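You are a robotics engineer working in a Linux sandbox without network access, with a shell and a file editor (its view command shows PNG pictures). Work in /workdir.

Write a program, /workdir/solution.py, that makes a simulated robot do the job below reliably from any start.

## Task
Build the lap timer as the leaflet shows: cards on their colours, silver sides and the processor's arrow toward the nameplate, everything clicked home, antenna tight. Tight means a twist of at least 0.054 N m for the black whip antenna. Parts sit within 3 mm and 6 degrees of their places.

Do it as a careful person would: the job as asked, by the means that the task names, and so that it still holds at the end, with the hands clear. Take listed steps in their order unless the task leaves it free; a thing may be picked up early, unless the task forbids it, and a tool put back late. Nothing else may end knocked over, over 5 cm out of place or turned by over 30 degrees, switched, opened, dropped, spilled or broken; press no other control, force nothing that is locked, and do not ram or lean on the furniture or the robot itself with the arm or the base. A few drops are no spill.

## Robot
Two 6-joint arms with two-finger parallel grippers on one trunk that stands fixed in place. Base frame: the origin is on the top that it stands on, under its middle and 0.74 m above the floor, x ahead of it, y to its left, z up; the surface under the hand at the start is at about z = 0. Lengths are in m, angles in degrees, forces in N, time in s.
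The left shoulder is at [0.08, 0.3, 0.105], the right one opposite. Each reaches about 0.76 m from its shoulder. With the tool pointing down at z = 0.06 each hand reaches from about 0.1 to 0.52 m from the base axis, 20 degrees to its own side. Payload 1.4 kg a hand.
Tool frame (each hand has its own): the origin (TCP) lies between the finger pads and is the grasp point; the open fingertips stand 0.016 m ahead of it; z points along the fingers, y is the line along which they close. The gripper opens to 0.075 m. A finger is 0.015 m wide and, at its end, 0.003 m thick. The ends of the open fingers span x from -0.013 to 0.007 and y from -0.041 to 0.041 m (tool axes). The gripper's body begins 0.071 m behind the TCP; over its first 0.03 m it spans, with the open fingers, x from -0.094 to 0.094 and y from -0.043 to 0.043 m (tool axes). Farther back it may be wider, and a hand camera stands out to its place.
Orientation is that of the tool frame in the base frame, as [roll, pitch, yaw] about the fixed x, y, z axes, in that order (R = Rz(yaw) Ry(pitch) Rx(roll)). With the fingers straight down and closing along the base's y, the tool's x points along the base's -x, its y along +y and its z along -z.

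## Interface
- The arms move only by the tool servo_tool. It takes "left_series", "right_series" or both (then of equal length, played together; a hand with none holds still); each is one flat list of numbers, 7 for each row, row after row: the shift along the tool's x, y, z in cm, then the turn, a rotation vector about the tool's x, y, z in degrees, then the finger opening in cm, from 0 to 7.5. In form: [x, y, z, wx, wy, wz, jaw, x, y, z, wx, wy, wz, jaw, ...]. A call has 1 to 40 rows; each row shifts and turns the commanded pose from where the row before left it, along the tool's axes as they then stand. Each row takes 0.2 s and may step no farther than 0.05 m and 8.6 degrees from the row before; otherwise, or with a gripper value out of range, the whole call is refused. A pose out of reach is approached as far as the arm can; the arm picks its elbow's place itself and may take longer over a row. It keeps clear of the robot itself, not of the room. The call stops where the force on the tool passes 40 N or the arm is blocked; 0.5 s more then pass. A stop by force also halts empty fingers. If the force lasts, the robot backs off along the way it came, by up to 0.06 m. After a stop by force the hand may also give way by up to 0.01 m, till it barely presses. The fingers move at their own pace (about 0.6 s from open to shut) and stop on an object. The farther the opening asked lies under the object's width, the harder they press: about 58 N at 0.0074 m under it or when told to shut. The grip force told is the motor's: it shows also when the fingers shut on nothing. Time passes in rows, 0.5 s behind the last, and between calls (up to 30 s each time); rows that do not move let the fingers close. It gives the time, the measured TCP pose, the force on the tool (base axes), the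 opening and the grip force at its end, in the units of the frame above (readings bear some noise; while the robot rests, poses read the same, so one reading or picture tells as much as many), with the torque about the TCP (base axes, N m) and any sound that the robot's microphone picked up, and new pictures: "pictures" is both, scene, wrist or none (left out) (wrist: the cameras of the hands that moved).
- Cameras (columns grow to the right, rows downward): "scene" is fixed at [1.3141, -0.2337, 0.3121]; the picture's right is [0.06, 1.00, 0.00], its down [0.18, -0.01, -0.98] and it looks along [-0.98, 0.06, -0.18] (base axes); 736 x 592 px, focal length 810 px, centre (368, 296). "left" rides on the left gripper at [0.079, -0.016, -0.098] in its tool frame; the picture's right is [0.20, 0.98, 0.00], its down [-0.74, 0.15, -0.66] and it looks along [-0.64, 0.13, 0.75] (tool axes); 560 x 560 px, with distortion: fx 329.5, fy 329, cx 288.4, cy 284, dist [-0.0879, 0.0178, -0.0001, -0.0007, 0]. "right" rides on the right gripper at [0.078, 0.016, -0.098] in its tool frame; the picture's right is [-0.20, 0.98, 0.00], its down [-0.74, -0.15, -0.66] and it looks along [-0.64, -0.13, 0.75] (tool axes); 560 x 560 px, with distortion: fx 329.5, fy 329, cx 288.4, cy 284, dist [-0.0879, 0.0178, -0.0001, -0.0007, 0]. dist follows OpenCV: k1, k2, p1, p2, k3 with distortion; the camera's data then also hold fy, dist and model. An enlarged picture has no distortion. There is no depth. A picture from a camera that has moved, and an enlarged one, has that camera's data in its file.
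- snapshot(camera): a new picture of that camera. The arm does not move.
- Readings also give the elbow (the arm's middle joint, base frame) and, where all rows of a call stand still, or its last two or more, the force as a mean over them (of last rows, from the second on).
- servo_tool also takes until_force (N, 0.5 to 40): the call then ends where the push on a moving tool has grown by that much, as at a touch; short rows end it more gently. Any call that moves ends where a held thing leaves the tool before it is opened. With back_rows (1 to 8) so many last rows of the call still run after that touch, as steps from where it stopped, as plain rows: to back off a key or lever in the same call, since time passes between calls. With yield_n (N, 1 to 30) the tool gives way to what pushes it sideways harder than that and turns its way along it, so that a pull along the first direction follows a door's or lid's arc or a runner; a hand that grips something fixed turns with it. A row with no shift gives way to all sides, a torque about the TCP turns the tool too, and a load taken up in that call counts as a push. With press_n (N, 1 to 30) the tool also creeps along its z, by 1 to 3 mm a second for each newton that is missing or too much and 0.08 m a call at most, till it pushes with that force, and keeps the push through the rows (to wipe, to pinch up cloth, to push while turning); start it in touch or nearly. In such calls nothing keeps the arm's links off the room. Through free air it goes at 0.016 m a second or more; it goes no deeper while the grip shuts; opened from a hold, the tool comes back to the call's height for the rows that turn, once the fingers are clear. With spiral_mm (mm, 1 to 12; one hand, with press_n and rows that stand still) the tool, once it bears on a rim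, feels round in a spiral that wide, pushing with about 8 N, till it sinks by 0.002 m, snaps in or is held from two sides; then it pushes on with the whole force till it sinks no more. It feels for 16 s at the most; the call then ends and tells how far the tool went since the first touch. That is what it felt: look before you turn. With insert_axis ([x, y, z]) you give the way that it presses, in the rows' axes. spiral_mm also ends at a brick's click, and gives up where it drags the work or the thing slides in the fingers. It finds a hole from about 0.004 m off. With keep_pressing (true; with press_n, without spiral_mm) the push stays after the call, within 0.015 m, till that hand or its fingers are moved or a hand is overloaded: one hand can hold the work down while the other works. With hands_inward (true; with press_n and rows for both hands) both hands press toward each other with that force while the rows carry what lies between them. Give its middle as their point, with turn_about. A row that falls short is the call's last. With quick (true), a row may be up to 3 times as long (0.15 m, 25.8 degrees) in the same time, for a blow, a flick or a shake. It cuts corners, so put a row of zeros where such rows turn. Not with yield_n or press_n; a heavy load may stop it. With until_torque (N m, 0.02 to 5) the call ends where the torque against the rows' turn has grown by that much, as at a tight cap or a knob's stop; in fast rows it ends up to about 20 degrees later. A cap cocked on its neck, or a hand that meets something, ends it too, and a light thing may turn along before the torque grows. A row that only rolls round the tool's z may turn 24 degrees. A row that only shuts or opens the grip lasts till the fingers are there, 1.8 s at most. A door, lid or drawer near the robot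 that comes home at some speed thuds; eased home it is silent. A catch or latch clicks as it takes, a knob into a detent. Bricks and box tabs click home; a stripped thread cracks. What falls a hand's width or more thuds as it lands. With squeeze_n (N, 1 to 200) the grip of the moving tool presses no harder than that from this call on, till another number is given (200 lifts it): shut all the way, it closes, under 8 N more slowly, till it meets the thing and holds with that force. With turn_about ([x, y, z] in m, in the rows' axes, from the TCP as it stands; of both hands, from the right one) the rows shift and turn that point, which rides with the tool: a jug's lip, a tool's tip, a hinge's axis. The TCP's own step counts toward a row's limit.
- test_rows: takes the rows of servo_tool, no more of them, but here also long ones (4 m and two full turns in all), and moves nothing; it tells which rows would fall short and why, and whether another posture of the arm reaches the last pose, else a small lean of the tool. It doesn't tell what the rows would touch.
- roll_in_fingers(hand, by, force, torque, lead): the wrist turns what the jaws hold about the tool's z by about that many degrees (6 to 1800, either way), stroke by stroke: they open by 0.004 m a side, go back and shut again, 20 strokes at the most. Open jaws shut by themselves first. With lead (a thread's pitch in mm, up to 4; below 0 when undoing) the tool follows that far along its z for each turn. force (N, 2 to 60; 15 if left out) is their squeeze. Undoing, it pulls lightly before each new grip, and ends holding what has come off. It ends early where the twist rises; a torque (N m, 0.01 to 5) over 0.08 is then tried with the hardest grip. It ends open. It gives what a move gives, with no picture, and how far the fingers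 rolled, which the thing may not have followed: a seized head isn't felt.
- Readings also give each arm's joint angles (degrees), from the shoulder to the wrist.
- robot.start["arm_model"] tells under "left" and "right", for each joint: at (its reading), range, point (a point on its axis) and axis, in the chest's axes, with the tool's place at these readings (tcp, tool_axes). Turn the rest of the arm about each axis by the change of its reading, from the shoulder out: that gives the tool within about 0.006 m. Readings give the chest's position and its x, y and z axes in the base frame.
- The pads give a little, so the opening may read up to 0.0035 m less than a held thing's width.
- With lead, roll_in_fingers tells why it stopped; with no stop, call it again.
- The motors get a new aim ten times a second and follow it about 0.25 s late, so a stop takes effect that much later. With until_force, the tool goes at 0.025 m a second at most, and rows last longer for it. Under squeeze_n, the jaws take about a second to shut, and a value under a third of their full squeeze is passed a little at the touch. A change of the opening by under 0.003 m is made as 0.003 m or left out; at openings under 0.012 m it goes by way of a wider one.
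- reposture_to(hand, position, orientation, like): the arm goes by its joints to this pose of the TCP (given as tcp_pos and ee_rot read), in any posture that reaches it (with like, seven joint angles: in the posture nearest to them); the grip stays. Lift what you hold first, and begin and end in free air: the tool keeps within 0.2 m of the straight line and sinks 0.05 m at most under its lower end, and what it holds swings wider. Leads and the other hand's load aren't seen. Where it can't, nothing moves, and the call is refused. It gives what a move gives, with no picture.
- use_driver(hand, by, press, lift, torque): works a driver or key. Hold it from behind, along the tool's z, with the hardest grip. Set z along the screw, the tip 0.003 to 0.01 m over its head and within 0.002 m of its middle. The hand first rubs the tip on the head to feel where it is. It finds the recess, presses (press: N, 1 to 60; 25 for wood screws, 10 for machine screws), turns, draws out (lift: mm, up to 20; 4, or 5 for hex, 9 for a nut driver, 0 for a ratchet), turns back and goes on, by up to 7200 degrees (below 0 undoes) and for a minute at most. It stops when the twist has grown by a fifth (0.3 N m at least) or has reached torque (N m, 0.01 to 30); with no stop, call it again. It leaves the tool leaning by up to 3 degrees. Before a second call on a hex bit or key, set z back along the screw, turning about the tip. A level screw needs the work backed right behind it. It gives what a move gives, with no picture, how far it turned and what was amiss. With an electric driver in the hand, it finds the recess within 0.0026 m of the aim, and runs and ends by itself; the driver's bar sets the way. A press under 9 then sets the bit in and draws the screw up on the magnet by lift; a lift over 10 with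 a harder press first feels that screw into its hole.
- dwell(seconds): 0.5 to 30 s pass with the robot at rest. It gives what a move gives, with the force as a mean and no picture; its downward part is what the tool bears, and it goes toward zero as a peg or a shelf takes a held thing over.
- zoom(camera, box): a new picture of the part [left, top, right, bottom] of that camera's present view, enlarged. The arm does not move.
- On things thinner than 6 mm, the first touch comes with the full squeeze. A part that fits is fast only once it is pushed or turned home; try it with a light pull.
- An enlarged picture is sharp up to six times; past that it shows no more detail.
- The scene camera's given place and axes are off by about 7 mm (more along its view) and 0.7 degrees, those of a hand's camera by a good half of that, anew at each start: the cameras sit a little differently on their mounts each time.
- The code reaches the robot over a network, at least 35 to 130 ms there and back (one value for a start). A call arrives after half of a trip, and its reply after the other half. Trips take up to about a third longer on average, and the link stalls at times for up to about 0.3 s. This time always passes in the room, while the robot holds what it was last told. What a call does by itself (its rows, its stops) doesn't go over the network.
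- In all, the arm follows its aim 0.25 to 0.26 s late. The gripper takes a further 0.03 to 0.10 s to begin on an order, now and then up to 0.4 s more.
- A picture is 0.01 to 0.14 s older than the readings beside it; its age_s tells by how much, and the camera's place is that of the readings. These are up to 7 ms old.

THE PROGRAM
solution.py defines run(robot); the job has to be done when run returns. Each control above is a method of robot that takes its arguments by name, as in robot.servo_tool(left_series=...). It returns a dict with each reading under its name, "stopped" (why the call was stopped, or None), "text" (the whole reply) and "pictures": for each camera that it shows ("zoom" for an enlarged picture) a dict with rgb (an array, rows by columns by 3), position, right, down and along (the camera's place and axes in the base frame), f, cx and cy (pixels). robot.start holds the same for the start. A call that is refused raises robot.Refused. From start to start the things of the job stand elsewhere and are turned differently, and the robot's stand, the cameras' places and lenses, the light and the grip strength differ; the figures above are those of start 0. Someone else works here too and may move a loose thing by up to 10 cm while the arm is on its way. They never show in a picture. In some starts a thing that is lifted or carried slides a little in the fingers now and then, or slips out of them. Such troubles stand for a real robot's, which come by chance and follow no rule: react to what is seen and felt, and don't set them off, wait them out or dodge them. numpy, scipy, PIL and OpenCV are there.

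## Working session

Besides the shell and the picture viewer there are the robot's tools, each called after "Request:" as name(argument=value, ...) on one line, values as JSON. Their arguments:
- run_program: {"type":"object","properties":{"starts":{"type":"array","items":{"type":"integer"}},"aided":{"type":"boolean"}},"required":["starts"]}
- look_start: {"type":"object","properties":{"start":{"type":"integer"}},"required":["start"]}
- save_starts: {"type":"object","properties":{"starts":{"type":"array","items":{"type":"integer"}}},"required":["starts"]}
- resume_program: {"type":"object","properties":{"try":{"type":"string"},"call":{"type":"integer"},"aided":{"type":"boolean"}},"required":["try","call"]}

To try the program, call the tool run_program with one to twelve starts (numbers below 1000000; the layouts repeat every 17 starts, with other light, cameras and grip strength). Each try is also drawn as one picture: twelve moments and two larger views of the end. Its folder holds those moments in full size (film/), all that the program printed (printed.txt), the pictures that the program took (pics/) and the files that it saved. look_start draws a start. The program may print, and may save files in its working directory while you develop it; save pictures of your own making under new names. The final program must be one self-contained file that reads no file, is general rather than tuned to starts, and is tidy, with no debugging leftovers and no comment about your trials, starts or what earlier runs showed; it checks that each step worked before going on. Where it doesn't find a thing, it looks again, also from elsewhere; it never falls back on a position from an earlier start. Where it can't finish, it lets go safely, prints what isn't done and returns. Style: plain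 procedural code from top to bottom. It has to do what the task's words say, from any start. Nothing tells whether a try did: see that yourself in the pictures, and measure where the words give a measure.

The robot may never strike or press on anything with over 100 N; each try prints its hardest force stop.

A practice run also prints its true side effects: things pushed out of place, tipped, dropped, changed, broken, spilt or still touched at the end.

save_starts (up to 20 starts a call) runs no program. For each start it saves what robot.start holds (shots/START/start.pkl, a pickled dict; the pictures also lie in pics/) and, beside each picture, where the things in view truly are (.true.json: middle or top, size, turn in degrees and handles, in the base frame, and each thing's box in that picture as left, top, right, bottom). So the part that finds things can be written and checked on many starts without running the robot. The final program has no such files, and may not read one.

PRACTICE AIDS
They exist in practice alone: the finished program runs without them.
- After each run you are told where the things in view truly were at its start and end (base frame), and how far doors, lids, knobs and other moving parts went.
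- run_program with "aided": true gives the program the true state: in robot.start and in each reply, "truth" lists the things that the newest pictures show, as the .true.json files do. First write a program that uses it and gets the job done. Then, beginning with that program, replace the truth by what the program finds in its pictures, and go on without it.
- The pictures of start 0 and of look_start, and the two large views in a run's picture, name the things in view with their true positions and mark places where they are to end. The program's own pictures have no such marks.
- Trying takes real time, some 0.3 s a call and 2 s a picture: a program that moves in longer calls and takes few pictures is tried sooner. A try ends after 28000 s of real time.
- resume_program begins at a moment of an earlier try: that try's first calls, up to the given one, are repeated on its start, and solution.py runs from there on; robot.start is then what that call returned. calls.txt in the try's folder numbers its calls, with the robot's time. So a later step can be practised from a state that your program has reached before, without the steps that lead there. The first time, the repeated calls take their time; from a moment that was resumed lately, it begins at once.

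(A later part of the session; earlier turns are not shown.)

View /workdir/pics/c129.png

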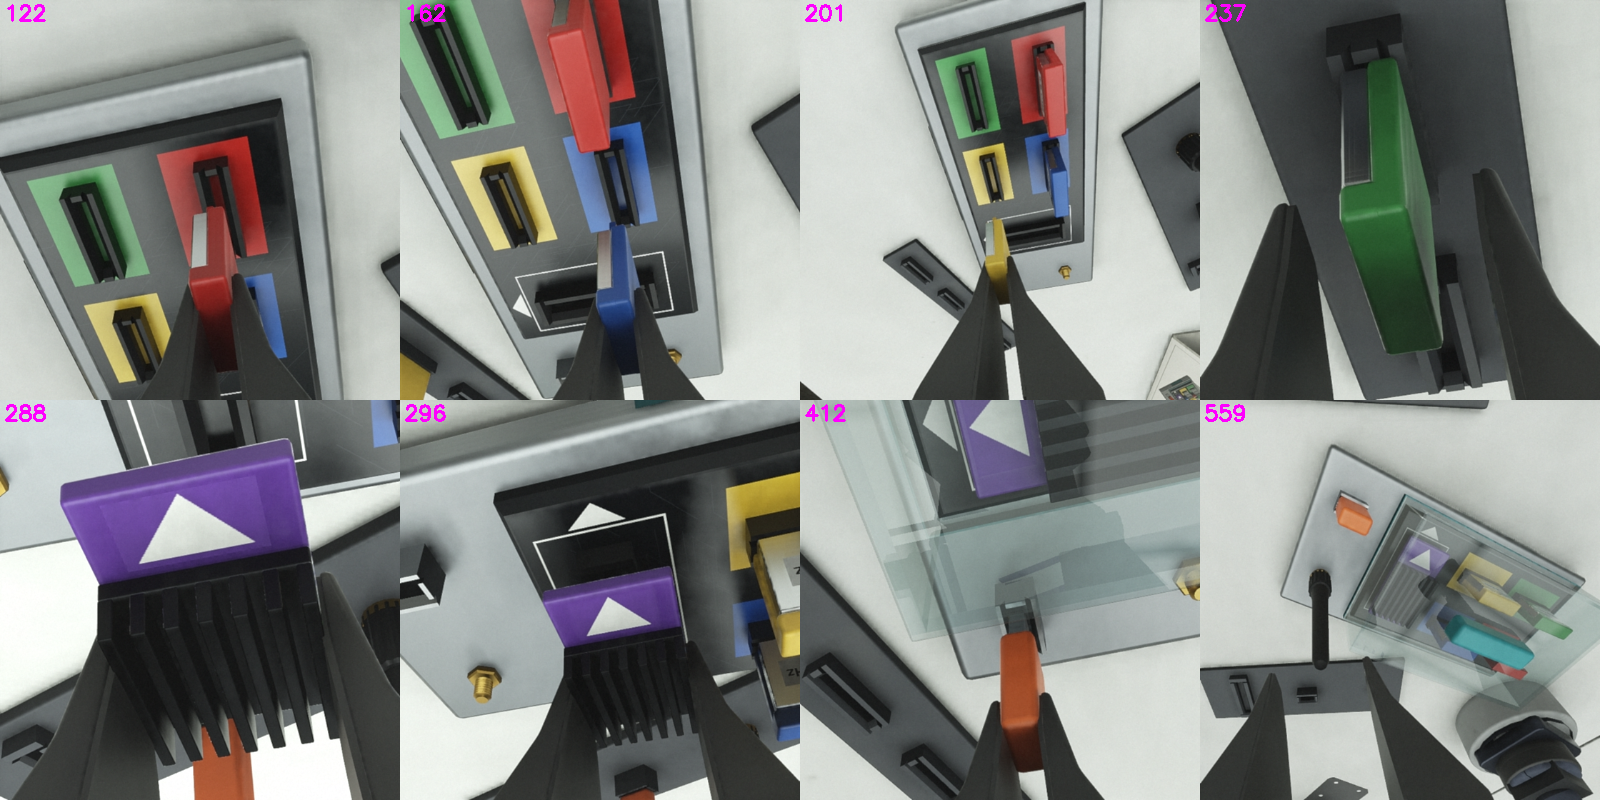

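View /workdir/pics/c044.png

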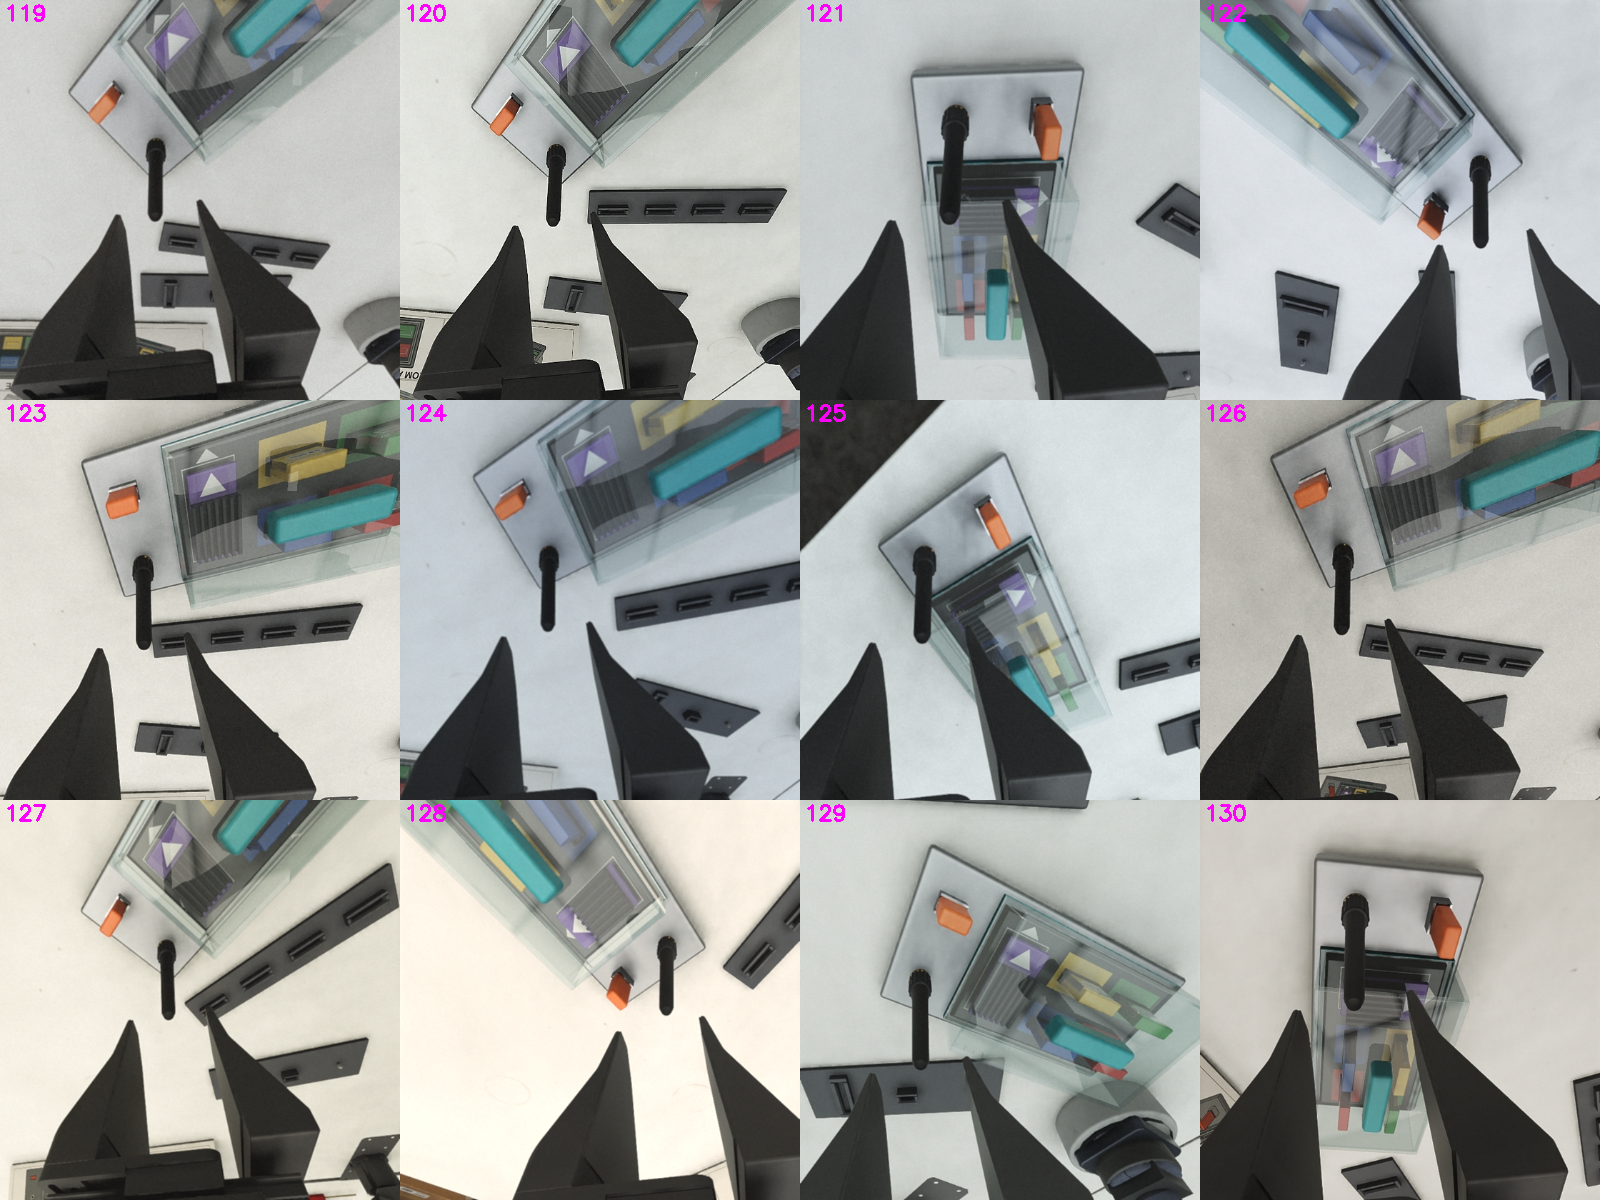

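Request:
run_program(starts=[131,132,134,135,136,137,138,139,140,141,142,143], aided=false)

```text
start 131: the program ran to its end; ended at 826 s after 573 calls; force stops 0; side effects: none; picture: runs/045_start131/film.png
truly, at the start (base frame, m): timer base middle [0.539, -0.025, 0.015], turned 88.0 degrees; red receiver card middle [0.171, -0.101, 0.025], turned -9.0 degrees; blue receiver card middle [0.269, -0.117, 0.025], turned -9.0 degrees; green receiver card middle [0.22, -0.109, 0.025], turned -9.0 degrees; yellow receiver card middle [0.121, -0.093, 0.025], turned -9.0 degrees; purple processor board middle [0.378, 0.079, 0.01], turned 75.0 degrees; clear cover middle [0.759, -0.098, 0.035], turned 63.0 degrees; orange log stick middle [0.195, 0.123, 0.03], turned 1.0 degrees; black whip antenna middle [0.132, 0.122, 0.059], turned 91.0 degrees; leaflet middle [0.558, 0.278, 0.133], turned 7.0 degrees; small parts stand middle [0.2, 0.123, 0.009], turned 1.0 degrees; receiver stand middle [0.195, -0.105, 0.007], turned -9.0 degrees
truly, at the end (base frame, m): timer base middle [0.402, -0.245, 0.015], turned 89.0 degrees; red receiver card middle [0.381, -0.315, 0.042], turned 88.0 degrees; blue receiver card middle [0.382, -0.269, 0.042], turned 88.0 degrees; green receiver card middle [0.419, -0.315, 0.042], turned 89.0 degrees; yellow receiver card middle [0.42, -0.27, 0.042], turned 88.0 degrees; purple processor board middle [0.402, -0.219, 0.034], turned 89.0 degrees; clear cover middle [0.401, -0.268, 0.051], turned 88.0 degrees; orange log stick middle [0.43, -0.164, 0.04], turned 88.0 degrees; black whip antenna middle [0.38, -0.163, 0.072], turned -151.0 degrees; leaflet middle [0.558, 0.278, 0.133], turned 7.0 degrees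; small parts stand middle [0.2, 0.123, 0.009], turned 1.0 degrees; receiver stand middle [0.195, -0.106, 0.007], turned -9.0 degrees
truly, parts that move: electric screwdriver chuck turns from 0 (shut) to 360 (open) degrees: -0 at the start, -0 to -0 on the way, -0 at the end
The red card is home.
The blue card is home.
The yellow card is home.
The green card is home.
The processor is home.
The cover is home.
log stick: the log stick does not look to be home
The log stick is home.
The antenna is home.
The lap timer is built.

start 132: the program ran to its end; ended at 662 s after 502 calls; force stops 0; side effects: none; picture: runs/045_start132/film.png
truly, at the start (base frame, m): timer base middle [0.457, 0.016, 0.015], turned -174.0 degrees; red receiver card middle [0.327, -0.203, 0.025], turned 17.0 degrees; blue receiver card middle [0.422, -0.173, 0.025], turned 17.0 degrees; green receiver card middle [0.375, -0.188, 0.025], turned 17.0 degrees; yellow receiver card middle [0.279, -0.218, 0.025], turned 17.0 degrees; purple processor board middle [0.25, 0.12, 0.01], turned -89.0 degrees; clear cover middle [0.658, -0.132, 0.035], turned 73.0 degrees; orange log stick middle [0.209, 0.024, 0.03], turned 1.0 degrees; black whip antenna middle [0.146, 0.023, 0.059], turned 91.0 degrees; receiver stand middle [0.351, -0.196, 0.007], turned 17.0 degrees; hex driver middle [0.076, 0.53, 0.009], turned -179.0 degrees; leaflet middle [0.574, 0.224, 0.133], turned -8.0 degrees; small parts stand middle [0.214, 0.024, 0.009], turned 1.0 degrees
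truly, at the end (base frame, m): timer base middle [0.293, -0.124, 0.015], turned -158.0 degrees; red receiver card middle [0.365, -0.115, 0.042], turned -158.0 degrees; blue receiver card middle [0.322, -0.133, 0.042], turned -158.0 degrees; green receiver card middle [0.351, -0.08, 0.042], turned -158.0 degrees; yellow receiver card middle [0.308, -0.097, 0.043], turned -158.0 degrees; purple processor board middle [0.269, -0.134, 0.034], turned -158.0 degrees; clear cover middle [0.314, -0.115, 0.051], turned 22.0 degrees; orange log stick middle [0.208, -0.13, 0.04], turned -158.0 degrees; black whip antenna middle [0.227, -0.176, 0.072], turned -68.0 degrees; hex driver middle [0.076, 0.53, 0.009], turned -179.0 degrees; receiver stand middle [0.35, -0.196, 0.007], turned 17.0 degrees; leaflet middle [0.574, 0.224, 0.133], turned -8.0 degrees; small parts stand middle [0.214, 0.024, 0.009], turned 1.0 degrees
truly, parts that move: electric screwdriver chuck turns from 0 (shut) to 360 (open) degrees: -0 at the start, -0 to -0 on the way, -0 at the end
The red card is home.
The blue card is home.
The yellow card is home.
The green card is home.
The processor is home.
The cover is home.
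The log stick is home.
The antenna is home.
The lap timer is built.

start 134: the program ran to its end; ended at 662 s after 540 calls; force stops 0; side effects: none; picture: runs/045_start134/film.png
truly, at the start (base frame, m): timer base middle [0.499, -0.143, 0.015], turned 45.0 degrees; red receiver card middle [0.214, -0.163, 0.025], turned 8.0 degrees; blue receiver card middle [0.313, -0.149, 0.025], turned 8.0 degrees; green receiver card middle [0.264, -0.156, 0.025], turned 8.0 degrees; yellow receiver card middle [0.165, -0.17, 0.025], turned 8.0 degrees; purple processor board middle [0.59, 0.015, 0.01], turned 3.0 degrees; clear cover middle [0.739, -0.052, 0.035], turned 164.0 degrees; orange log stick middle [0.266, -0.033, 0.03], turned -6.0 degrees; black whip antenna middle [0.203, -0.027, 0.059], turned 84.0 degrees; leaflet middle [0.554, 0.173, 0.133], turned 1.0 degrees; receiver stand middle [0.239, -0.16, 0.007], turned 8.0 degrees; small parts stand middle [0.271, -0.034, 0.009], turned -6.0 degrees
truly, at the end (base frame, m): timer base middle [0.334, -0.277, 0.015], turned 47.0 degrees; red receiver card middle [0.273, -0.315, 0.042], turned 47.0 degrees; blue receiver card middle [0.304, -0.281, 0.042], turned 47.0 degrees; green receiver card middle [0.3, -0.341, 0.042], turned 47.0 degrees; yellow receiver card middle [0.331, -0.308, 0.042], turned 46.0 degrees; purple processor board middle [0.352, -0.258, 0.034], turned 47.0 degrees; clear cover middle [0.318, -0.294, 0.051], turned -133.0 degrees; orange log stick middle [0.408, -0.235, 0.04], turned 47.0 degrees; black whip antenna middle [0.371, -0.201, 0.072], turned 138.0 degrees; leaflet middle [0.554, 0.173, 0.133], turned 1.0 degrees; receiver stand middle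 [0.237, -0.159, 0.007], turned 8.0 degrees; small parts stand middle [0.271, -0.034, 0.009], turned -6.0 degrees
The red card is home.
The blue card is home.
The yellow card is home.
The green card is home.
processor: the fingers have not closed on the processor as they should
The processor is home.
The cover is home.
The log stick is home.
The antenna is home.
The lap timer is built.

start 135: the program ran to its end; ended at 720 s after 536 calls; force stops 0; side effects: none; picture: runs/045_start135/film.png
truly, at the start (base frame, m): timer base middle [0.518, -0.217, 0.015], turned 7.0 degrees; red receiver card middle [0.225, -0.151, 0.025], turned -2.0 degrees; blue receiver card middle [0.325, -0.155, 0.025], turned -2.0 degrees; green receiver card middle [0.275, -0.153, 0.025], turned -2.0 degrees; yellow receiver card middle [0.175, -0.149, 0.025], turned -2.0 degrees; purple processor board middle [0.346, -0.041, 0.016], turned -170.0 degrees; clear cover middle [0.763, -0.069, 0.035], turned -104.0 degrees; orange log stick middle [0.243, -0.006, 0.03], turned 0.0 degrees; black whip antenna middle [0.18, -0.006, 0.059], turned 90.0 degrees; leaflet middle [0.546, 0.201, 0.133], turned 16.0 degrees; receiver stand middle [0.25, -0.152, 0.007], turned -2.0 degrees; small parts stand middle [0.248, -0.006, 0.009], turned 0.0 degrees
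truly, at the end (base frame, m): timer base middle [0.371, -0.285, 0.015], turned 56.0 degrees; red receiver card middle [0.316, -0.333, 0.042], turned 57.0 degrees; blue receiver card middle [0.342, -0.294, 0.042], turned 56.0 degrees; green receiver card middle [0.348, -0.354, 0.042], turned 57.0 degrees; yellow receiver card middle [0.374, -0.315, 0.042], turned 57.0 degrees; purple processor board middle [0.385, -0.263, 0.034], turned 56.0 degrees; clear cover middle [0.358, -0.304, 0.051], turned 56.0 degrees; orange log stick middle [0.437, -0.232, 0.04], turned 57.0 degrees; black whip antenna middle [0.396, -0.204, 0.072], turned 176.0 degrees; leaflet middle [0.546, 0.201, 0.133], turned 16.0 degrees; receiver stand middle [0.25, -0.153, 0.007], turned -2.0 degrees; small parts stand middle [0.248, -0.007, 0.009], turned 0.0 degrees
The red card is home.
The blue card is home.
The yellow card is home.
The green card is home.
The processor is home.
cover: the fingers have lost their hold
The cover is home.
The log stick is home.
The antenna is home.
The lap timer is built.

start 136: the program ran to its end; ended at 635 s after 486 calls; force stops 0; side effects: none; picture: runs/045_start136/film.png
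truly, at the start (base frame, m): timer base middle [0.485, -0.108, 0.015], turned 91.0 degrees; red receiver card middle [0.234, -0.11, 0.025], turned -2.0 degrees; blue receiver card middle [0.334, -0.113, 0.025], turned -2.0 degrees; green receiver card middle [0.284, -0.111, 0.025], turned -2.0 degrees; yellow receiver card middle [0.184, -0.108, 0.025], turned -2.0 degrees; purple processor board middle [0.33, -0.183, 0.01], turned -152.0 degrees; clear cover middle [0.678, -0.165, 0.035], turned 176.0 degrees; orange log stick middle [0.269, -0.028, 0.03], turned 6.0 degrees; black whip antenna middle [0.207, -0.035, 0.059], turned 96.0 degrees; leaflet middle [0.461, 0.162, 0.133], turned 6.0 degrees; receiver stand middle [0.259, -0.11, 0.007], turned -2.0 degrees; small parts stand middle [0.274, -0.027, 0.009], turned 6.0 degrees
truly, at the end (base frame, m): timer base middle [0.347, -0.321, 0.015], turned 32.0 degrees; red receiver card middle [0.278, -0.342, 0.042], turned 31.0 degrees; blue receiver card middle [0.317, -0.318, 0.042], turned 31.0 degrees; green receiver card middle [0.297, -0.374, 0.042], turned 32.0 degrees; yellow receiver card middle [0.337, -0.35, 0.042], turned 31.0 degrees; purple processor board middle [0.369, -0.308, 0.034], turned 32.0 degrees; clear cover middle [0.328, -0.334, 0.051], turned -148.0 degrees; orange log stick middle [0.43, -0.301, 0.04], turned 31.0 degrees; black whip antenna middle [0.404, -0.259, 0.072], turned 120.0 degrees; leaflet middle [0.461, 0.162, 0.133], turned 6.0 degrees; receiver stand middle [0.259, -0.111, 0.007], turned -1.0 degrees; small parts stand middle [0.274, -0.027, 0.009], turned 6.0 degrees
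The red card is home.
The blue card is home.
The yellow card is home.
The green card is home.
The processor is home.
The cover is home.
The log stick is home.
The antenna is home.
The lap timer is built.

start 137: the program ran to its end; ended at 686 s after 525 calls; force stops 0; side effects: none; picture: runs/045_start137/film.png
truly, at the start (base frame, m): timer base middle [0.567, -0.139, 0.015], turned 69.0 degrees; red receiver card middle [0.216, -0.172, 0.025], turned 11.0 degrees; blue receiver card middle [0.314, -0.154, 0.025], turned 11.0 degrees; green receiver card middle [0.265, -0.163, 0.025], turned 11.0 degrees; yellow receiver card middle [0.167, -0.181, 0.025], turned 11.0 degrees; purple processor board middle [0.355, -0.043, 0.014], turned -40.0 degrees; clear cover middle [0.808, -0.15, 0.035], turned -23.0 degrees; orange log stick middle [0.26, 0.0, 0.03], turned -1.0 degrees; black whip antenna middle [0.197, 0.001, 0.059], turned 89.0 degrees; leaflet middle [0.51, 0.166, 0.133], turned 1.0 degrees; receiver stand middle [0.24, -0.167, 0.007], turned 11.0 degrees; small parts stand middle [0.265, 0.0, 0.009], turned -1.0 degrees
truly, at the end (base frame, m): timer base middle [0.379, -0.294, 0.015], turned 71.0 degrees; red receiver card middle [0.338, -0.354, 0.042], turned 71.0 degrees; blue receiver card middle [0.353, -0.31, 0.042], turned 70.0 degrees; green receiver card middle [0.374, -0.367, 0.042], turned 71.0 degrees; yellow receiver card middle [0.389, -0.323, 0.042], turned 71.0 degrees; purple processor board middle [0.387, -0.269, 0.034], turned 71.0 degrees; clear cover middle [0.371, -0.316, 0.051], turned 71.0 degrees; orange log stick middle [0.43, -0.225, 0.04], turned 71.0 degrees; black whip antenna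 middle [0.382, -0.209, 0.072], turned 165.0 degrees; leaflet middle [0.51, 0.166, 0.133], turned 1.0 degrees; receiver stand middle [0.239, -0.167, 0.007], turned 10.0 degrees; small parts stand middle [0.265, 0.0, 0.009], turned -1.0 degrees
The red card is home.
The blue card is home.
The yellow card is home.
The green card is home.
The processor is home.
The cover is home.
The log stick is home.
The antenna is home.
The lap timer is built.

start 138: the program ran to its end; ended at 731 s after 554 calls; force stops 0; side effects: none; picture: runs/045_start138/film.png
truly, at the start (base frame, m): timer base middle [0.556, -0.188, 0.015], turned -95.0 degrees; red receiver card middle [0.22, -0.141, 0.025], turned -38.0 degrees; blue receiver card middle [0.298, -0.203, 0.025], turned -38.0 degrees; green receiver card middle [0.259, -0.172, 0.025], turned -38.0 degrees; yellow receiver card middle [0.18, -0.11, 0.025], turned -38.0 degrees; purple processor board middle [0.131, 0.009, 0.01], turned -78.0 degrees; clear cover middle [0.771, 0.002, 0.035], turned -179.0 degrees; orange log stick middle [0.309, 0.014, 0.03], turned -4.0 degrees; black whip antenna middle [0.246, 0.019, 0.059], turned 87.0 degrees; leaflet middle [0.407, 0.19, 0.133], turned 12.0 degrees; receiver stand middle [0.239, -0.156, 0.007], turned -38.0 degrees; small parts stand middle [0.314, 0.014, 0.009], turned -4.0 degrees
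truly, at the end (base frame, m): timer base middle [0.389, -0.262, 0.015], turned -105.0 degrees; red receiver card middle [0.425, -0.199, 0.042], turned -105.0 degrees; blue receiver card middle [0.413, -0.243, 0.042], turned -105.0 degrees; green receiver card middle [0.388, -0.19, 0.042], turned -105.0 degrees; yellow receiver card middle [0.377, -0.234, 0.042], turned -105.0 degrees; purple processor board middle [0.382, -0.287, 0.034], turned -105.0 degrees; clear cover middle [0.395, -0.24, 0.051], turned -105.0 degrees; orange log stick middle [0.343, -0.334, 0.04], turned -104.0 degrees; black whip antenna middle [0.392, -0.347, 0.072], turned -11.0 degrees; leaflet middle [0.407, 0.19, 0.133], turned 12.0 degrees; receiver stand middle [0.237, -0.158, 0.007], turned -38.0 degrees; small parts stand middle [0.314, 0.014, 0.009], turned -4.0 degrees
The red card is home.
The blue card is home.
The yellow card is home.
The green card is home.
The processor is home.
The cover is home.
The log stick is home.
The antenna is home.
The lap timer is built.

start 139: the program ran to its end; ended at 683 s after 500 calls; force stops 1, the hardest at 40 N; side effects: none; picture: runs/045_start139/film.png
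truly, at the start (base frame, m): timer base middle [0.277, -0.2, 0.015], turned -179.0 degrees; red receiver card middle [0.149, 0.066, 0.025], turned -65.0 degrees; blue receiver card middle [0.192, -0.025, 0.025], turned -65.0 degrees; green receiver card middle [0.17, 0.02, 0.025], turned -65.0 degrees; yellow receiver card middle [0.128, 0.111, 0.025], turned -65.0 degrees; purple processor board middle [0.396, -0.082, 0.01], turned -161.0 degrees; clear cover middle [0.196, -0.448, 0.035], turned -84.0 degrees; orange log stick middle [0.319, 0.134, 0.03], turned -86.0 degrees; black whip antenna middle [0.314, 0.197, 0.059], turned 4.0 degrees; small parts stand middle [0.319, 0.129, 0.009], turned -86.0 degrees; leaflet middle [0.552, -0.126, 0.133], turned -85.0 degrees; receiver stand middle [0.16, 0.043, 0.007], turned -65.0 degrees; wire reel middle [0.63, -0.62, 0.013], turned -10.0 degrees
truly, at the end (base frame, m): timer base middle [0.309, -0.202, 0.015], turned 164.0 degrees; red receiver card middle [0.37, -0.24, 0.042], turned 163.0 degrees; blue receiver card middle [0.326, -0.227, 0.042], turned 163.0 degrees; green receiver card middle [0.381, -0.203, 0.042], turned 163.0 degrees; yellow receiver card middle [0.337, -0.19, 0.042], turned 163.0 degrees; purple processor board middle [0.284, -0.195, 0.034], turned 164.0 degrees; clear cover middle [0.331, -0.208, 0.051], turned -16.0 degrees; orange log stick middle [0.239, -0.154, 0.04], turned 164.0 degrees; black whip antenna middle [0.224, -0.202, 0.072], turned -105.0 degrees; small parts stand middle [0.319, 0.13, 0.009], turned -86.0 degrees; receiver stand middle [0.16, 0.042, 0.007], turned -65.0 degrees; leaflet middle [0.552, -0.126, 0.133], turned -85.0 degrees
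The red card is home.
The blue card is home.
The yellow card is home.
The green card is home.
The processor is home.
The cover is home.
The log stick is home.
The antenna is home.
The lap timer is built.

start 140: the program ran to its end; ended at 676 s after 545 calls; force stops 0; side effects: none; picture: runs/045_start140/film.png
truly, at the start (base frame, m): timer base middle [0.552, -0.232, 0.015], turned -110.0 degrees; red receiver card middle [0.275, -0.204, 0.025], turned 2.0 degrees; blue receiver card middle [0.375, -0.201, 0.025], turned 2.0 degrees; green receiver card middle [0.325, -0.202, 0.025], turned 2.0 degrees; yellow receiver card middle [0.225, -0.205, 0.025], turned 2.0 degrees; purple processor board middle [0.506, -0.057, 0.01], turned 84.0 degrees; clear cover middle [0.774, -0.128, 0.035], turned -49.0 degrees; orange log stick middle [0.33, -0.011, 0.03], turned -12.0 degrees; black whip antenna middle [0.268, 0.003, 0.059], turned 78.0 degrees; receiver stand middle [0.3, -0.203, 0.007], turned 2.0 degrees; hex driver middle [0.126, 0.48, 0.009], turned -179.0 degrees; hex driver middle [0.126, 0.52, 0.009], turned 180.0 degrees; leaflet middle [0.53, 0.229, 0.133], turned -2.0 degrees; small parts stand middle [0.334, -0.012, 0.009], turned -12.0 degrees
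truly, at the end (base frame, m): timer base middle [0.328, -0.338, 0.015], turned 19.0 degrees; red receiver card middle [0.255, -0.343, 0.042], turned 19.0 degrees; blue receiver card middle [0.299, -0.328, 0.042], turned 19.0 degrees; green receiver card middle [0.268, -0.379, 0.042], turned 19.0 degrees; yellow receiver card middle [0.312, -0.364, 0.042], turned 19.0 degrees; purple processor board middle [0.353, -0.329, 0.034], turned 20.0 degrees; clear cover middle [0.306, -0.345, 0.051], turned -161.0 degrees; orange log stick middle [0.413, -0.336, 0.04], turned 20.0 degrees; black whip antenna middle [0.397, -0.288, 0.072], turned 115.0 degrees; hex driver middle [0.126, 0.48, 0.009], turned -179.0 degrees; hex driver middle [0.126, 0.52, 0.009], turned 180.0 degrees; receiver stand middle [0.299, -0.202, 0.007], turned 1.0 degrees; leaflet middle [0.53, 0.229, 0.133], turned -2.0 degrees; small parts stand middle [0.334, -0.012, 0.009], turned -12.0 degrees
truly, parts that move: electric screwdriver chuck turns from 0 (shut) to 360 (open) degrees: -0 at the start, -0 to -0 on the way, -0 at the end
The red card is home.
The blue card is home.
The yellow card is home.
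The green card is home.
The processor is home.
The cover is home.
The log stick is home.
The antenna is home.
The lap timer is built.

start 141: the program ran to its end; ended at 710 s after 537 calls; force stops 0; side effects: none; picture: runs/045_start141/film.png
truly, at the start (base frame, m): timer base middle [0.475, -0.076, 0.015], turned 76.0 degrees; red receiver card middle [0.221, -0.184, 0.025], turned 13.0 degrees; blue receiver card middle [0.319, -0.161, 0.025], turned 13.0 degrees; green receiver card middle [0.27, -0.172, 0.025], turned 13.0 degrees; yellow receiver card middle [0.173, -0.196, 0.025], turned 13.0 degrees; purple processor board middle [0.292, 0.028, 0.013], turned 138.0 degrees; clear cover middle [0.74, -0.047, 0.035], turned -135.0 degrees; orange log stick middle [0.21, 0.002, 0.03], turned -19.0 degrees; black whip antenna middle [0.151, 0.022, 0.059], turned 71.0 degrees; receiver stand middle [0.246, -0.178, 0.007], turned 13.0 degrees; leaflet middle [0.618, 0.217, 0.133], turned -12.0 degrees; small parts stand middle [0.215, 0.001, 0.009], turned -19.0 degrees
truly, at the end (base frame, m): timer base middle [0.336, -0.344, 0.015], turned 1.0 degrees; red receiver card middle [0.266, -0.326, 0.043], turned 1.0 degrees; blue receiver card middle [0.312, -0.325, 0.042], turned 1.0 degrees; green receiver card middle [0.267, -0.364, 0.042], turned 1.0 degrees; yellow receiver card middle [0.312, -0.363, 0.042], turned 0.0 degrees; purple processor board middle [0.362, -0.343, 0.034], turned 2.0 degrees; clear cover middle [0.313, -0.344, 0.051], turned -179.0 degrees; orange log stick middle [0.417, -0.368, 0.04], turned 1.0 degrees; black whip antenna middle [0.416, -0.318, 0.072], turned 91.0 degrees; receiver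 stand middle [0.242, -0.178, 0.007], turned 14.0 degrees; leaflet middle [0.618, 0.217, 0.133], turned -12.0 degrees; small parts stand middle [0.216, 0.002, 0.009], turned -19.0 degrees
truly, parts that move: electric screwdriver chuck turns from 0 (shut) to 360 (open) degrees: -0 at the start, -0 to -0 on the way, -0 at the end
The red card is home.
The blue card is home.
The yellow card is home.
The green card is home.
The processor is home.
The cover is home.
The log stick is home.
The antenna is home.
The lap timer is built.

start 142: the program ran to its end; ended at 765 s after 562 calls; force stops 0; side effects: none; picture: runs/045_start142/film.png
truly, at the start (base frame, m): timer base middle [0.451, -0.111, 0.015], turned -47.0 degrees; red receiver card middle [0.183, -0.078, 0.025], turned -18.0 degrees; blue receiver card middle [0.278, -0.109, 0.025], turned -18.0 degrees; green receiver card middle [0.23, -0.093, 0.025], turned -18.0 degrees; yellow receiver card middle [0.135, -0.062, 0.025], turned -18.0 degrees; purple processor board middle [0.218, 0.195, 0.01], turned 99.0 degrees; clear cover middle [0.759, 0.055, 0.035], turned 175.0 degrees; orange log stick middle [0.188, 0.028, 0.03], turned -6.0 degrees; black whip antenna middle [0.126, 0.035, 0.059], turned 84.0 degrees; leaflet middle [0.545, 0.274, 0.133], turned 10.0 degrees; receiver stand middle [0.206, -0.086, 0.007], turned -18.0 degrees; small parts stand middle [0.193, 0.028, 0.009], turned -6.0 degrees
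truly, at the end (base frame, m): timer base middle [0.362, -0.255, 0.015], turned -95.0 degrees; red receiver card middle [0.387, -0.187, 0.042], turned -96.0 degrees; blue receiver card middle [0.383, -0.232, 0.042], turned -94.0 degrees; green receiver card middle [0.349, -0.183, 0.042], turned -95.0 degrees; yellow receiver card middle [0.345, -0.23, 0.042], turned -96.0 degrees; purple processor board middle [0.36, -0.281, 0.034], turned -94.0 degrees; clear cover middle [0.364, -0.232, 0.051], turned -95.0 degrees; orange log stick middle [0.329, -0.334, 0.04], turned -94.0 degrees; black whip antenna middle [0.379, -0.338, 0.072], turned -5.0 degrees; leaflet middle [0.545, 0.274, 0.133], turned 10.0 degrees; receiver stand middle [0.206, -0.086, 0.007], turned -17.0 degrees; small parts stand middle [0.193, 0.028, 0.009], turned -6.0 degrees
truly, parts that move: electric screwdriver chuck turns from 0 (shut) to 360 (open) degrees: -0 at the start, -0 to -0 on the way, -0 at the end
The red card is home.
The blue card is home.
The yellow card is home.
The green card is home.
The processor is home.
The cover is home.
The log stick is home.
The antenna is home.
The lap timer is built.

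start 143: the program ran to its end; ended at 719 s after 548 calls; force stops 0; side effects: none; picture: runs/045_start143/film.png
truly, at the start (base frame, m): timer base middle [0.745, -0.085, 0.015], turned 45.0 degrees; red receiver card middle [0.271, -0.148, 0.025], turned -14.0 degrees; blue receiver card middle [0.368, -0.172, 0.025], turned -14.0 degrees; green receiver card middle [0.319, -0.16, 0.025], turned -14.0 degrees; yellow receiver card middle [0.222, -0.136, 0.025], turned -14.0 degrees; purple processor board middle [0.114, 0.076, 0.01], turned 76.0 degrees; clear cover middle [0.496, -0.211, 0.035], turned -129.0 degrees; orange log stick middle [0.295, -0.025, 0.03], turned 12.0 degrees; black whip antenna middle [0.233, -0.039, 0.059], turned 102.0 degrees; leaflet middle [0.507, 0.192, 0.133], turned 9.0 degrees; receiver stand middle [0.295, -0.154, 0.007], turned -14.0 degrees; small parts stand middle [0.3, -0.024, 0.009], turned 12.0 degrees
truly, at the end (base frame, m): timer base middle [0.344, -0.298, 0.015], turned -59.0 degrees; red receiver card middle [0.324, -0.228, 0.042], turned -59.0 degrees; blue receiver card middle [0.348, -0.268, 0.042], turned -59.0 degrees; green receiver card middle [0.292, -0.248, 0.042], turned -59.0 degrees; yellow receiver card middle [0.316, -0.288, 0.042], turned -59.0 degrees; purple processor board middle [0.358, -0.32, 0.034], turned -59.0 degrees; clear cover middle [0.333, -0.278, 0.051], turned 121.0 degrees; orange log stick middle [0.364, -0.381, 0.04], turned -59.0 degrees; black whip antenna middle [0.407, -0.355, 0.072], turned 35.0 degrees; leaflet middle [0.507, 0.192, 0.133], turned 9.0 degrees; receiver stand middle [0.296, -0.153, 0.007], turned -13.0 degrees; small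 parts stand middle [0.3, -0.025, 0.009], turned 12.0 degrees
The red card is home.
The blue card is home.
The yellow card is home.
The green card is home.
The processor is home.
The cover is home.
The log stick is home.
The antenna is home.
The lap timer is built.
```

```bash
cd /workdir; for r in 041_start114 041_start118 041_start102 041_start117; do echo == $r; sed -n '/>screw_home/,$p' runs/$r/log.txt | grep -E "until_torque|look antenna" | sed -E 's/\[[^]]*\] j/j/; s/the commanded pose.*//' | cut -c1-250 | tail -6; done
```

```text
== 041_start114
  #511 t746 24r j0 {'until_torque': 0.15} -> (378,-166,85 h111 s177) g8.3 F[6.4 2.7 1.5] Mz0.04 sl16  
  #518 t765 24r j0 {'until_torque': 0.15} -> (377,-166,85 h111 s178) g8.3 F[7.5 3.5 2.3] Mz0.06 sl16  
  #525 t784 24r j0 {'until_torque': 0.15} -> (376,-166,84 h110 s177) g8.3 F[6.2 1.7 1.9] Mz0.06 sl16  
  #532 t802 24r j0 {'until_torque': 0.15} -> (377,-166,86 h172 s177) g8.3 F[1.2 0.1 1.3] Mz-0.16 sl13  stopped in row 18 (right hand): the torque grew by the amount asked; 
  #543 t821 24r j0 {'until_torque': 0.15} -> (379,-165,86 h-80 s177) g8.3 F[1.6 1.3 1. ] Mz-0.01 sl15  stopped in row 4 (right hand): the torque grew by the amount asked; 
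  #547 look antenna d2 dr0.15 q 0.71 0.71 OK [-0.2  0.2  0.4 -0.2 -0.2  0.1] 
== 041_start118
  #516 t632 24r j0 {'until_torque': 0.15} -> (393,-229,82 h99 s177) g8.4 F[-6.1  0.6 -0.6] Mz0.06 sl16  
  #523 t647 24r j0 {'until_torque': 0.15} -> (393,-230,84 h100 s177) g8.0 F[3.1 0.2 1.5] Mz0.04 sl15  
  #530 t664 24r j0 {'until_torque': 0.15} -> (393,-228,85 h100 s177) g8.0 F[-2.1 -1.3 -0.3] Mz0.08 sl15  
  #537 t680 24r j0 {'until_torque': 0.15} -> (395,-230,86 h164 s177) g8.0 F[ 0.1  0.1 -0.8] Mz-0.06 sl13  stopped in row 17 (right hand): the torque grew by the amount asked; 
  #544 t690 24r j0 {'until_torque': 0.15} -> (397,-226,87 h-88 s177) g8.0 F[-2.4 -0.5  0.5] Mz0.07 sl15  stopped in row 4 (right hand): the torque grew by the amount asked; 
  #548 look antenna d2 dr0.15 q 0.81 OK [-0.3 -0.4  0.7  0.4 -0.8 -0.1] 
== 041_start102
  #481 t620 24r j0 {'until_torque': 0.15} -> (391,-226,88 h96 s178) g8.5 F[4.3 0.  0.7] Mz0.07 sl21  
  #488 t638 24r j0 {'until_torque': 0.15} -> (391,-225,88 h96 s178) g8.3 F[ 5.3 -0.6  2. ] Mz0.08 sl21  
  #497 t660 24r j0 {'until_torque': 0.15} -> (392,-226,88 h96 s178) g8.3 F[-2.1 -3.3  1.7] Mz0.07 sl21  
  #504 t678 24r j0 {'until_torque': 0.15} -> (391,-224,86 h166 s178) g8.3 F[-0.5  0.3  1.2] Mz-0.06 sl18  stopped in row 16 (right hand): the torque grew by the amount asked; 
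  #511 t690 24r j0 {'until_torque': 0.15} -> (388,-223,85 h-87 s178) g8.3 F[0.5 1.7 0.4] Mz-0.06 sl21  stopped in row 3 (right hand): the torque grew by the amount asked; 
  #515 look antenna d2 dr0.15 q 0.83 OK [-0.3 -0.3  0.3  0.4 -0.9 -0.1] 
== 041_start117
  #536 t701 24r j0 {'until_torque': 0.15} -> (380,-199,90 h101 s177) g8.3 F[-1.  -0.8 -0.2] Mz0.02 sl23  
  #543 t718 24r j0 {'until_torque': 0.15} -> (380,-198,90 h101 s177) g8.3 F[ 6.2 -1.   3.9] Mz0.09 sl23  
  #552 t737 24r j0 {'until_torque': 0.15} -> (378,-196,89 h101 s177) g8.3 F[ 0.1 -0.9 -2.5] Mz0.07 sl23  
  #561 t754 24r j0 {'until_torque': 0.15} -> (378,-195,86 h-169 s177) g8.3 F[-0.5  1.4  0.9] Mz-0.02 sl20  stopped in row 14 (right hand): the torque grew by the amount asked; 
  #568 t763 24r j0 {'until_torque': 0.15} -> (375,-191,87 h-83 s176) g8.3 F[1.6 0.9 1.3] Mz-0.03 sl22  stopped in row 3 (right hand): the torque grew by the amount asked; 
  #572 look antenna d2 dr0.15 q 0.80 OK [-0.3 -0.2 -0.   0.3 -0.6 -0.1] 
```

View /workdir/runs/045_start135/film.png

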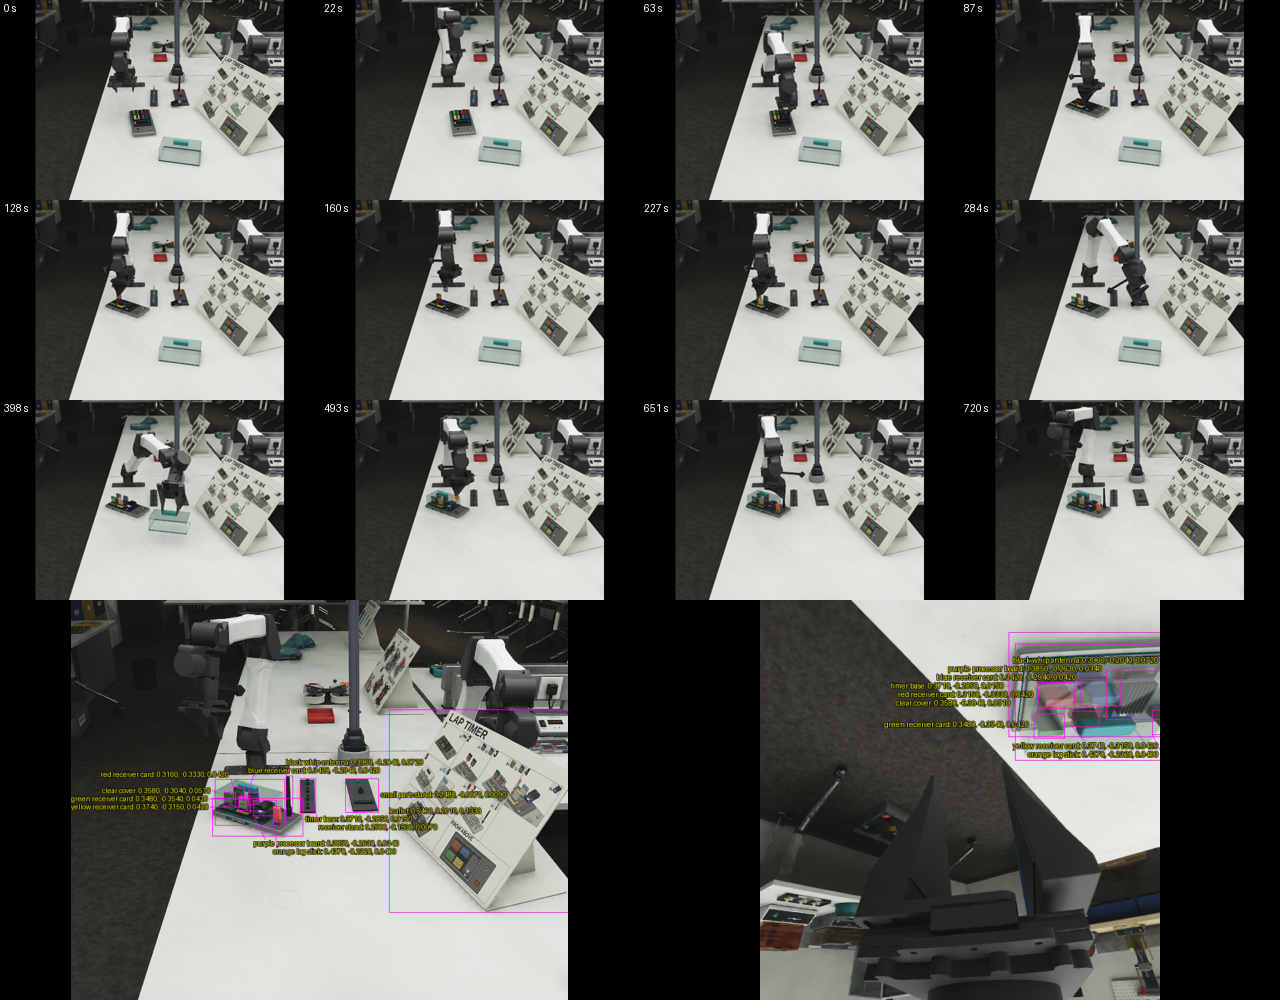

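```bash
cd /workdir; for r in runs/03[2-7]_*; do a=$(grep -E "look antenna" $r/log.txt | tail -1 | grep -oE "true \[[^]]*\] yaw [-0-9.]+/[-0-9.]+" | sed -E 's/yaw [-0-9.]+\//yaw /'); b=$(sed -n '/>screw_home/,$p' $r/log.txt | grep until_torque | sed -E 's/.*stopped in row ([0-9]+).*/s\1/; s/.*until_torque.*/./' | tr '\n' ' '); echo "$(basename $r) $a | $b"; done
```

```text
032_start51 true [79.9 24.6 72. ] yaw 94.0 | . . . . . . . s13 s2 
032_start52 true [80.6 24.  72. ] yaw 90.0 | . . . . . . . s15 s5 
032_start53 true [80.9 23.9 72. ] yaw 93.0 | . . . . . . . s15 s3 
032_start54 true [81. 24. 72.] yaw 126.0 | . . . . . . . s14 s2 
032_start55 true [81.1 24.  72. ] yaw 87.0 | . . . . . . . s14 s5 
032_start56 true [81.2 24.2 72. ] yaw 94.0 | . . . . . . . s14 s2 
032_start57 true [80.8 24.3 72. ] yaw 90.0 | . . . . . . . s15 s5 
032_start58 true [81.3 23.2 72. ] yaw 94.0 | . . . . . . . s15 s3 
032_start59 true [81.5 22.8 72. ] yaw 93.0 | . . . . . . . s14 s2 
032_start62  | 
032_start63 true [80.2 23.8 72. ] yaw 92.0 | . . . . . . . s18 s3 
032_start67 true [80.5 23.4 72. ] yaw 89.0 | . . . . . . . s14 s3 
033_start52  | 
034_start60 true [80.5 24.4 72. ] yaw -120.0 | . . . . . . . s16 s3 
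034_start61 true [81.6 23.4 72. ] yaw 90.0 | . . . . . . . s14 s5 
034_start62 true [81.6 23.7 72. ] yaw 92.0 | . . . . . . . s14 s5 
034_start64  | 
034_start66 true [82. 24. 72.] yaw 94.0 | . . . . . . . s14 s2 
034_start69 true [81.  23.1 72. ] yaw 90.0 | . . . . . . . s15 s5 
034_start75 true [81.6 23.4 72. ] yaw 90.0 | . . . . . . . s15 s5 
034_start76 true [80.5 23.4 72. ] yaw 90.0 | . . . . . . . s18 s4 
034_start77 true [81.2 23.8 72. ] yaw -180.0 | . . . . . . . s14 s6 
034_start78 true [81.4 24.2 72. ] yaw 91.0 | . . . . . . . s15 s4 
034_start81 true [81.1 23.7 72. ] yaw 91.0 | . . . . . . . s16 s3 
034_start83 true [81. 24. 72.] yaw 90.0 | . . . . . . . s13 s3 
035_start115 true [82. 24. 72.] yaw 90.0 | . . . . . . . s16 s3 
035_start68 true [81.4 24.6 72. ] yaw 90.0 | . . . . . . . s16 s3 
035_start70 true [80.5 24.7 72. ] yaw 91.0 | . . . . . . . s15 s6 
035_start71 true [146.6 -11.7  44. ] yaw -103.0 | 
035_start72 true [81.2 23.8 72. ] yaw 95.0 | . . . . . . . s14 s2 
035_start73 true [80.8 24.2 72. ] yaw 6.0 | . . . . . . . . . s7 s3 
035_start74 true [80.9 23.4 72. ] yaw 89.0 | . . . . . . . s17 s3 
035_start79 true [81.6 23.2 72. ] yaw 93.0 | . . . . . . . s14 s5 
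035_start80  | 
035_start84 true [80.2 24.1 72. ] yaw 90.0 | . . . . . . . s13 s3 
035_start93 true [81.5 25.1 72. ] yaw 90.0 | . . . . . . . s16 s3 
035_start98 true [81.9 22.8 72. ] yaw 94.0 | . . . . . . . s15 s2 
036_start71 true [81.4 24.4 72. ] yaw 92.0 | . . . . . . . s18 s4 
036_start73 true [80.7 23.9 72. ] yaw 88.0 | . . . . . . . s14 s5 
036_start80 true [81.6 24.4 72. ] yaw 91.0 | . . . . . . . s17 s3 
036_start85 true [81. 24. 72.] yaw 92.0 | . . . . . . . s17 s3 
036_start86 true [80.6 24.  72. ] yaw 93.0 | . . . . . . . s14 s2 
036_start87 true [80.6 25.4 72. ] yaw 92.0 | . . . . . . . s17 s3 
036_start88 true [81.3 24.9 72. ] yaw 93.0 | . . . . . . . s14 s3 
036_start89 true [81.6 24.2 72. ] yaw 94.0 | . . . . . . . s15 s2 
036_start90 true [80.8 24.8 72. ] yaw 93.0 | . . . . . . . s17 s3 
036_start91 true [80.2 24.8 72. ] yaw 89.0 | . . . . . . . s18 s5 
036_start92 true [81.4 23.6 72. ] yaw 92.0 | . . . . . . . s15 s3 
036_start94 true [80.8 24.3 72. ] yaw -174.0 | . . . . . . . s14 s2 
037_start100 true [81.2 23.4 72. ] yaw 90.0 | . . . . . . . s14 s3 
037_start101 true [80.9 24.8 72. ] yaw 87.0 | . . . . . . . s18 s3 
037_start110 true [81.1 24.2 72. ] yaw 90.0 | . . . . . . . s18 s4 
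037_start112 true [81.6 24.2 72. ] yaw 91.0 | . . . . . . . s18 s4 
037_start113 true [80.3 24.7 72. ] yaw 99.0 | . . . . . . . s14 s2 
037_start41 true [80.9 23.  72. ] yaw 95.0 | . . . . . . . s14 s3 
037_start42  | 
037_start47 true [81.  24.7 72. ] yaw 92.0 | . . . . . . . s16 s3 
037_start49 true [80.6 24.  72. ] yaw 90.0 | . . . . . . . s18 s3 
037_start95 true [81.  23.6 72. ] yaw 94.0 | . . . . . . . s14 s3 
037_start96 true [80.6 24.5 72. ] yaw 96.0 | . . . . . . . s13 s2 
037_start97 true [81.4 22.6 72. ] yaw 93.0 | . . . . . . . s13 s3 
```

```bash
cd /workdir; for s in 131 135 132 136; do echo == $s; tail -48 runs/045_start$s/calls.txt | awk '{d=$2-p; p=$2; if (NR>1) printf "%s:%s%.1f ", $1, ($4=="zoom"?"z":""), d}'; echo; done
```

```text
== 131
527:5.5 528:z0.1 529:1.7 530:z0.1 531:1.8 532:6.4 533:1.1 534:5.5 535:z0.1 536:1.6 537:z0.2 538:1.6 539:z0.2 540:1.6 541:5.9 542:1.1 543:5.4 544:z0.2 545:1.6 546:z0.2 547:1.5 548:6.0 549:1.1 550:5.4 551:z0.2 552:1.6 553:z0.1 554:1.6 555:z0.1 556:1.6 557:z0.2 558:1.6 559:6.2 560:1.2 561:4.0 562:z0.2 563:1.5 564:z0.2 565:1.7 566:1.9 567:1.0 568:1.9 569:z0.2 570:z0.5 571:1.2 572:5.4 573:1.1 
== 135
490:z0.1 491:1.6 492:z0.0 493:1.8 494:7.4 495:1.0 496:5.4 497:z0.2 498:1.3 499:z0.1 500:1.7 501:7.6 502:1.0 503:5.5 504:z0.1 505:1.3 506:z0.1 507:1.5 508:6.8 509:1.0 510:5.4 511:z0.1 512:1.3 513:z0.1 514:1.8 515:7.4 516:1.0 517:5.4 518:z0.1 519:1.4 520:z0.1 521:1.7 522:5.9 523:1.0 524:3.6 525:z0.1 526:1.3 527:z0.1 528:1.6 529:1.2 530:1.0 531:2.1 532:z0.1 533:z0.4 534:1.1 535:5.8 536:1.0 
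== 132
456:z0.1 457:1.2 458:z0.0 459:1.6 460:6.9 461:1.0 462:5.3 463:z0.1 464:1.3 465:z0.0 466:1.7 467:6.2 468:1.4 469:5.3 470:z0.1 471:1.5 472:z0.0 473:1.7 474:5.8 475:0.9 476:5.4 477:z0.0 478:1.3 479:z0.1 480:1.6 481:6.2 482:1.0 483:5.3 484:z0.1 485:1.4 486:z0.1 487:1.9 488:5.8 489:0.9 490:4.0 491:z0.0 492:1.5 493:z0.0 494:1.5 495:1.9 496:0.9 497:2.0 498:z0.0 499:z0.8 500:1.3 501:5.8 502:0.9 
== 136
440:z0.1 441:1.5 442:z0.1 443:1.6 444:5.8 445:0.9 446:5.4 447:z0.1 448:1.6 449:z0.1 450:1.3 451:6.6 452:1.0 453:5.4 454:z0.1 455:1.5 456:z0.1 457:1.5 458:6.3 459:1.0 460:5.4 461:z0.1 462:1.5 463:z0.1 464:1.3 465:6.6 466:1.0 467:5.5 468:z0.1 469:1.5 470:z0.1 471:1.3 472:4.2 473:1.0 474:3.2 475:z0.1 476:1.5 477:z0.1 478:1.5 479:1.9 480:1.0 481:2.0 482:z0.1 483:z0.3 484:1.2 485:5.0 486:1.0 
```

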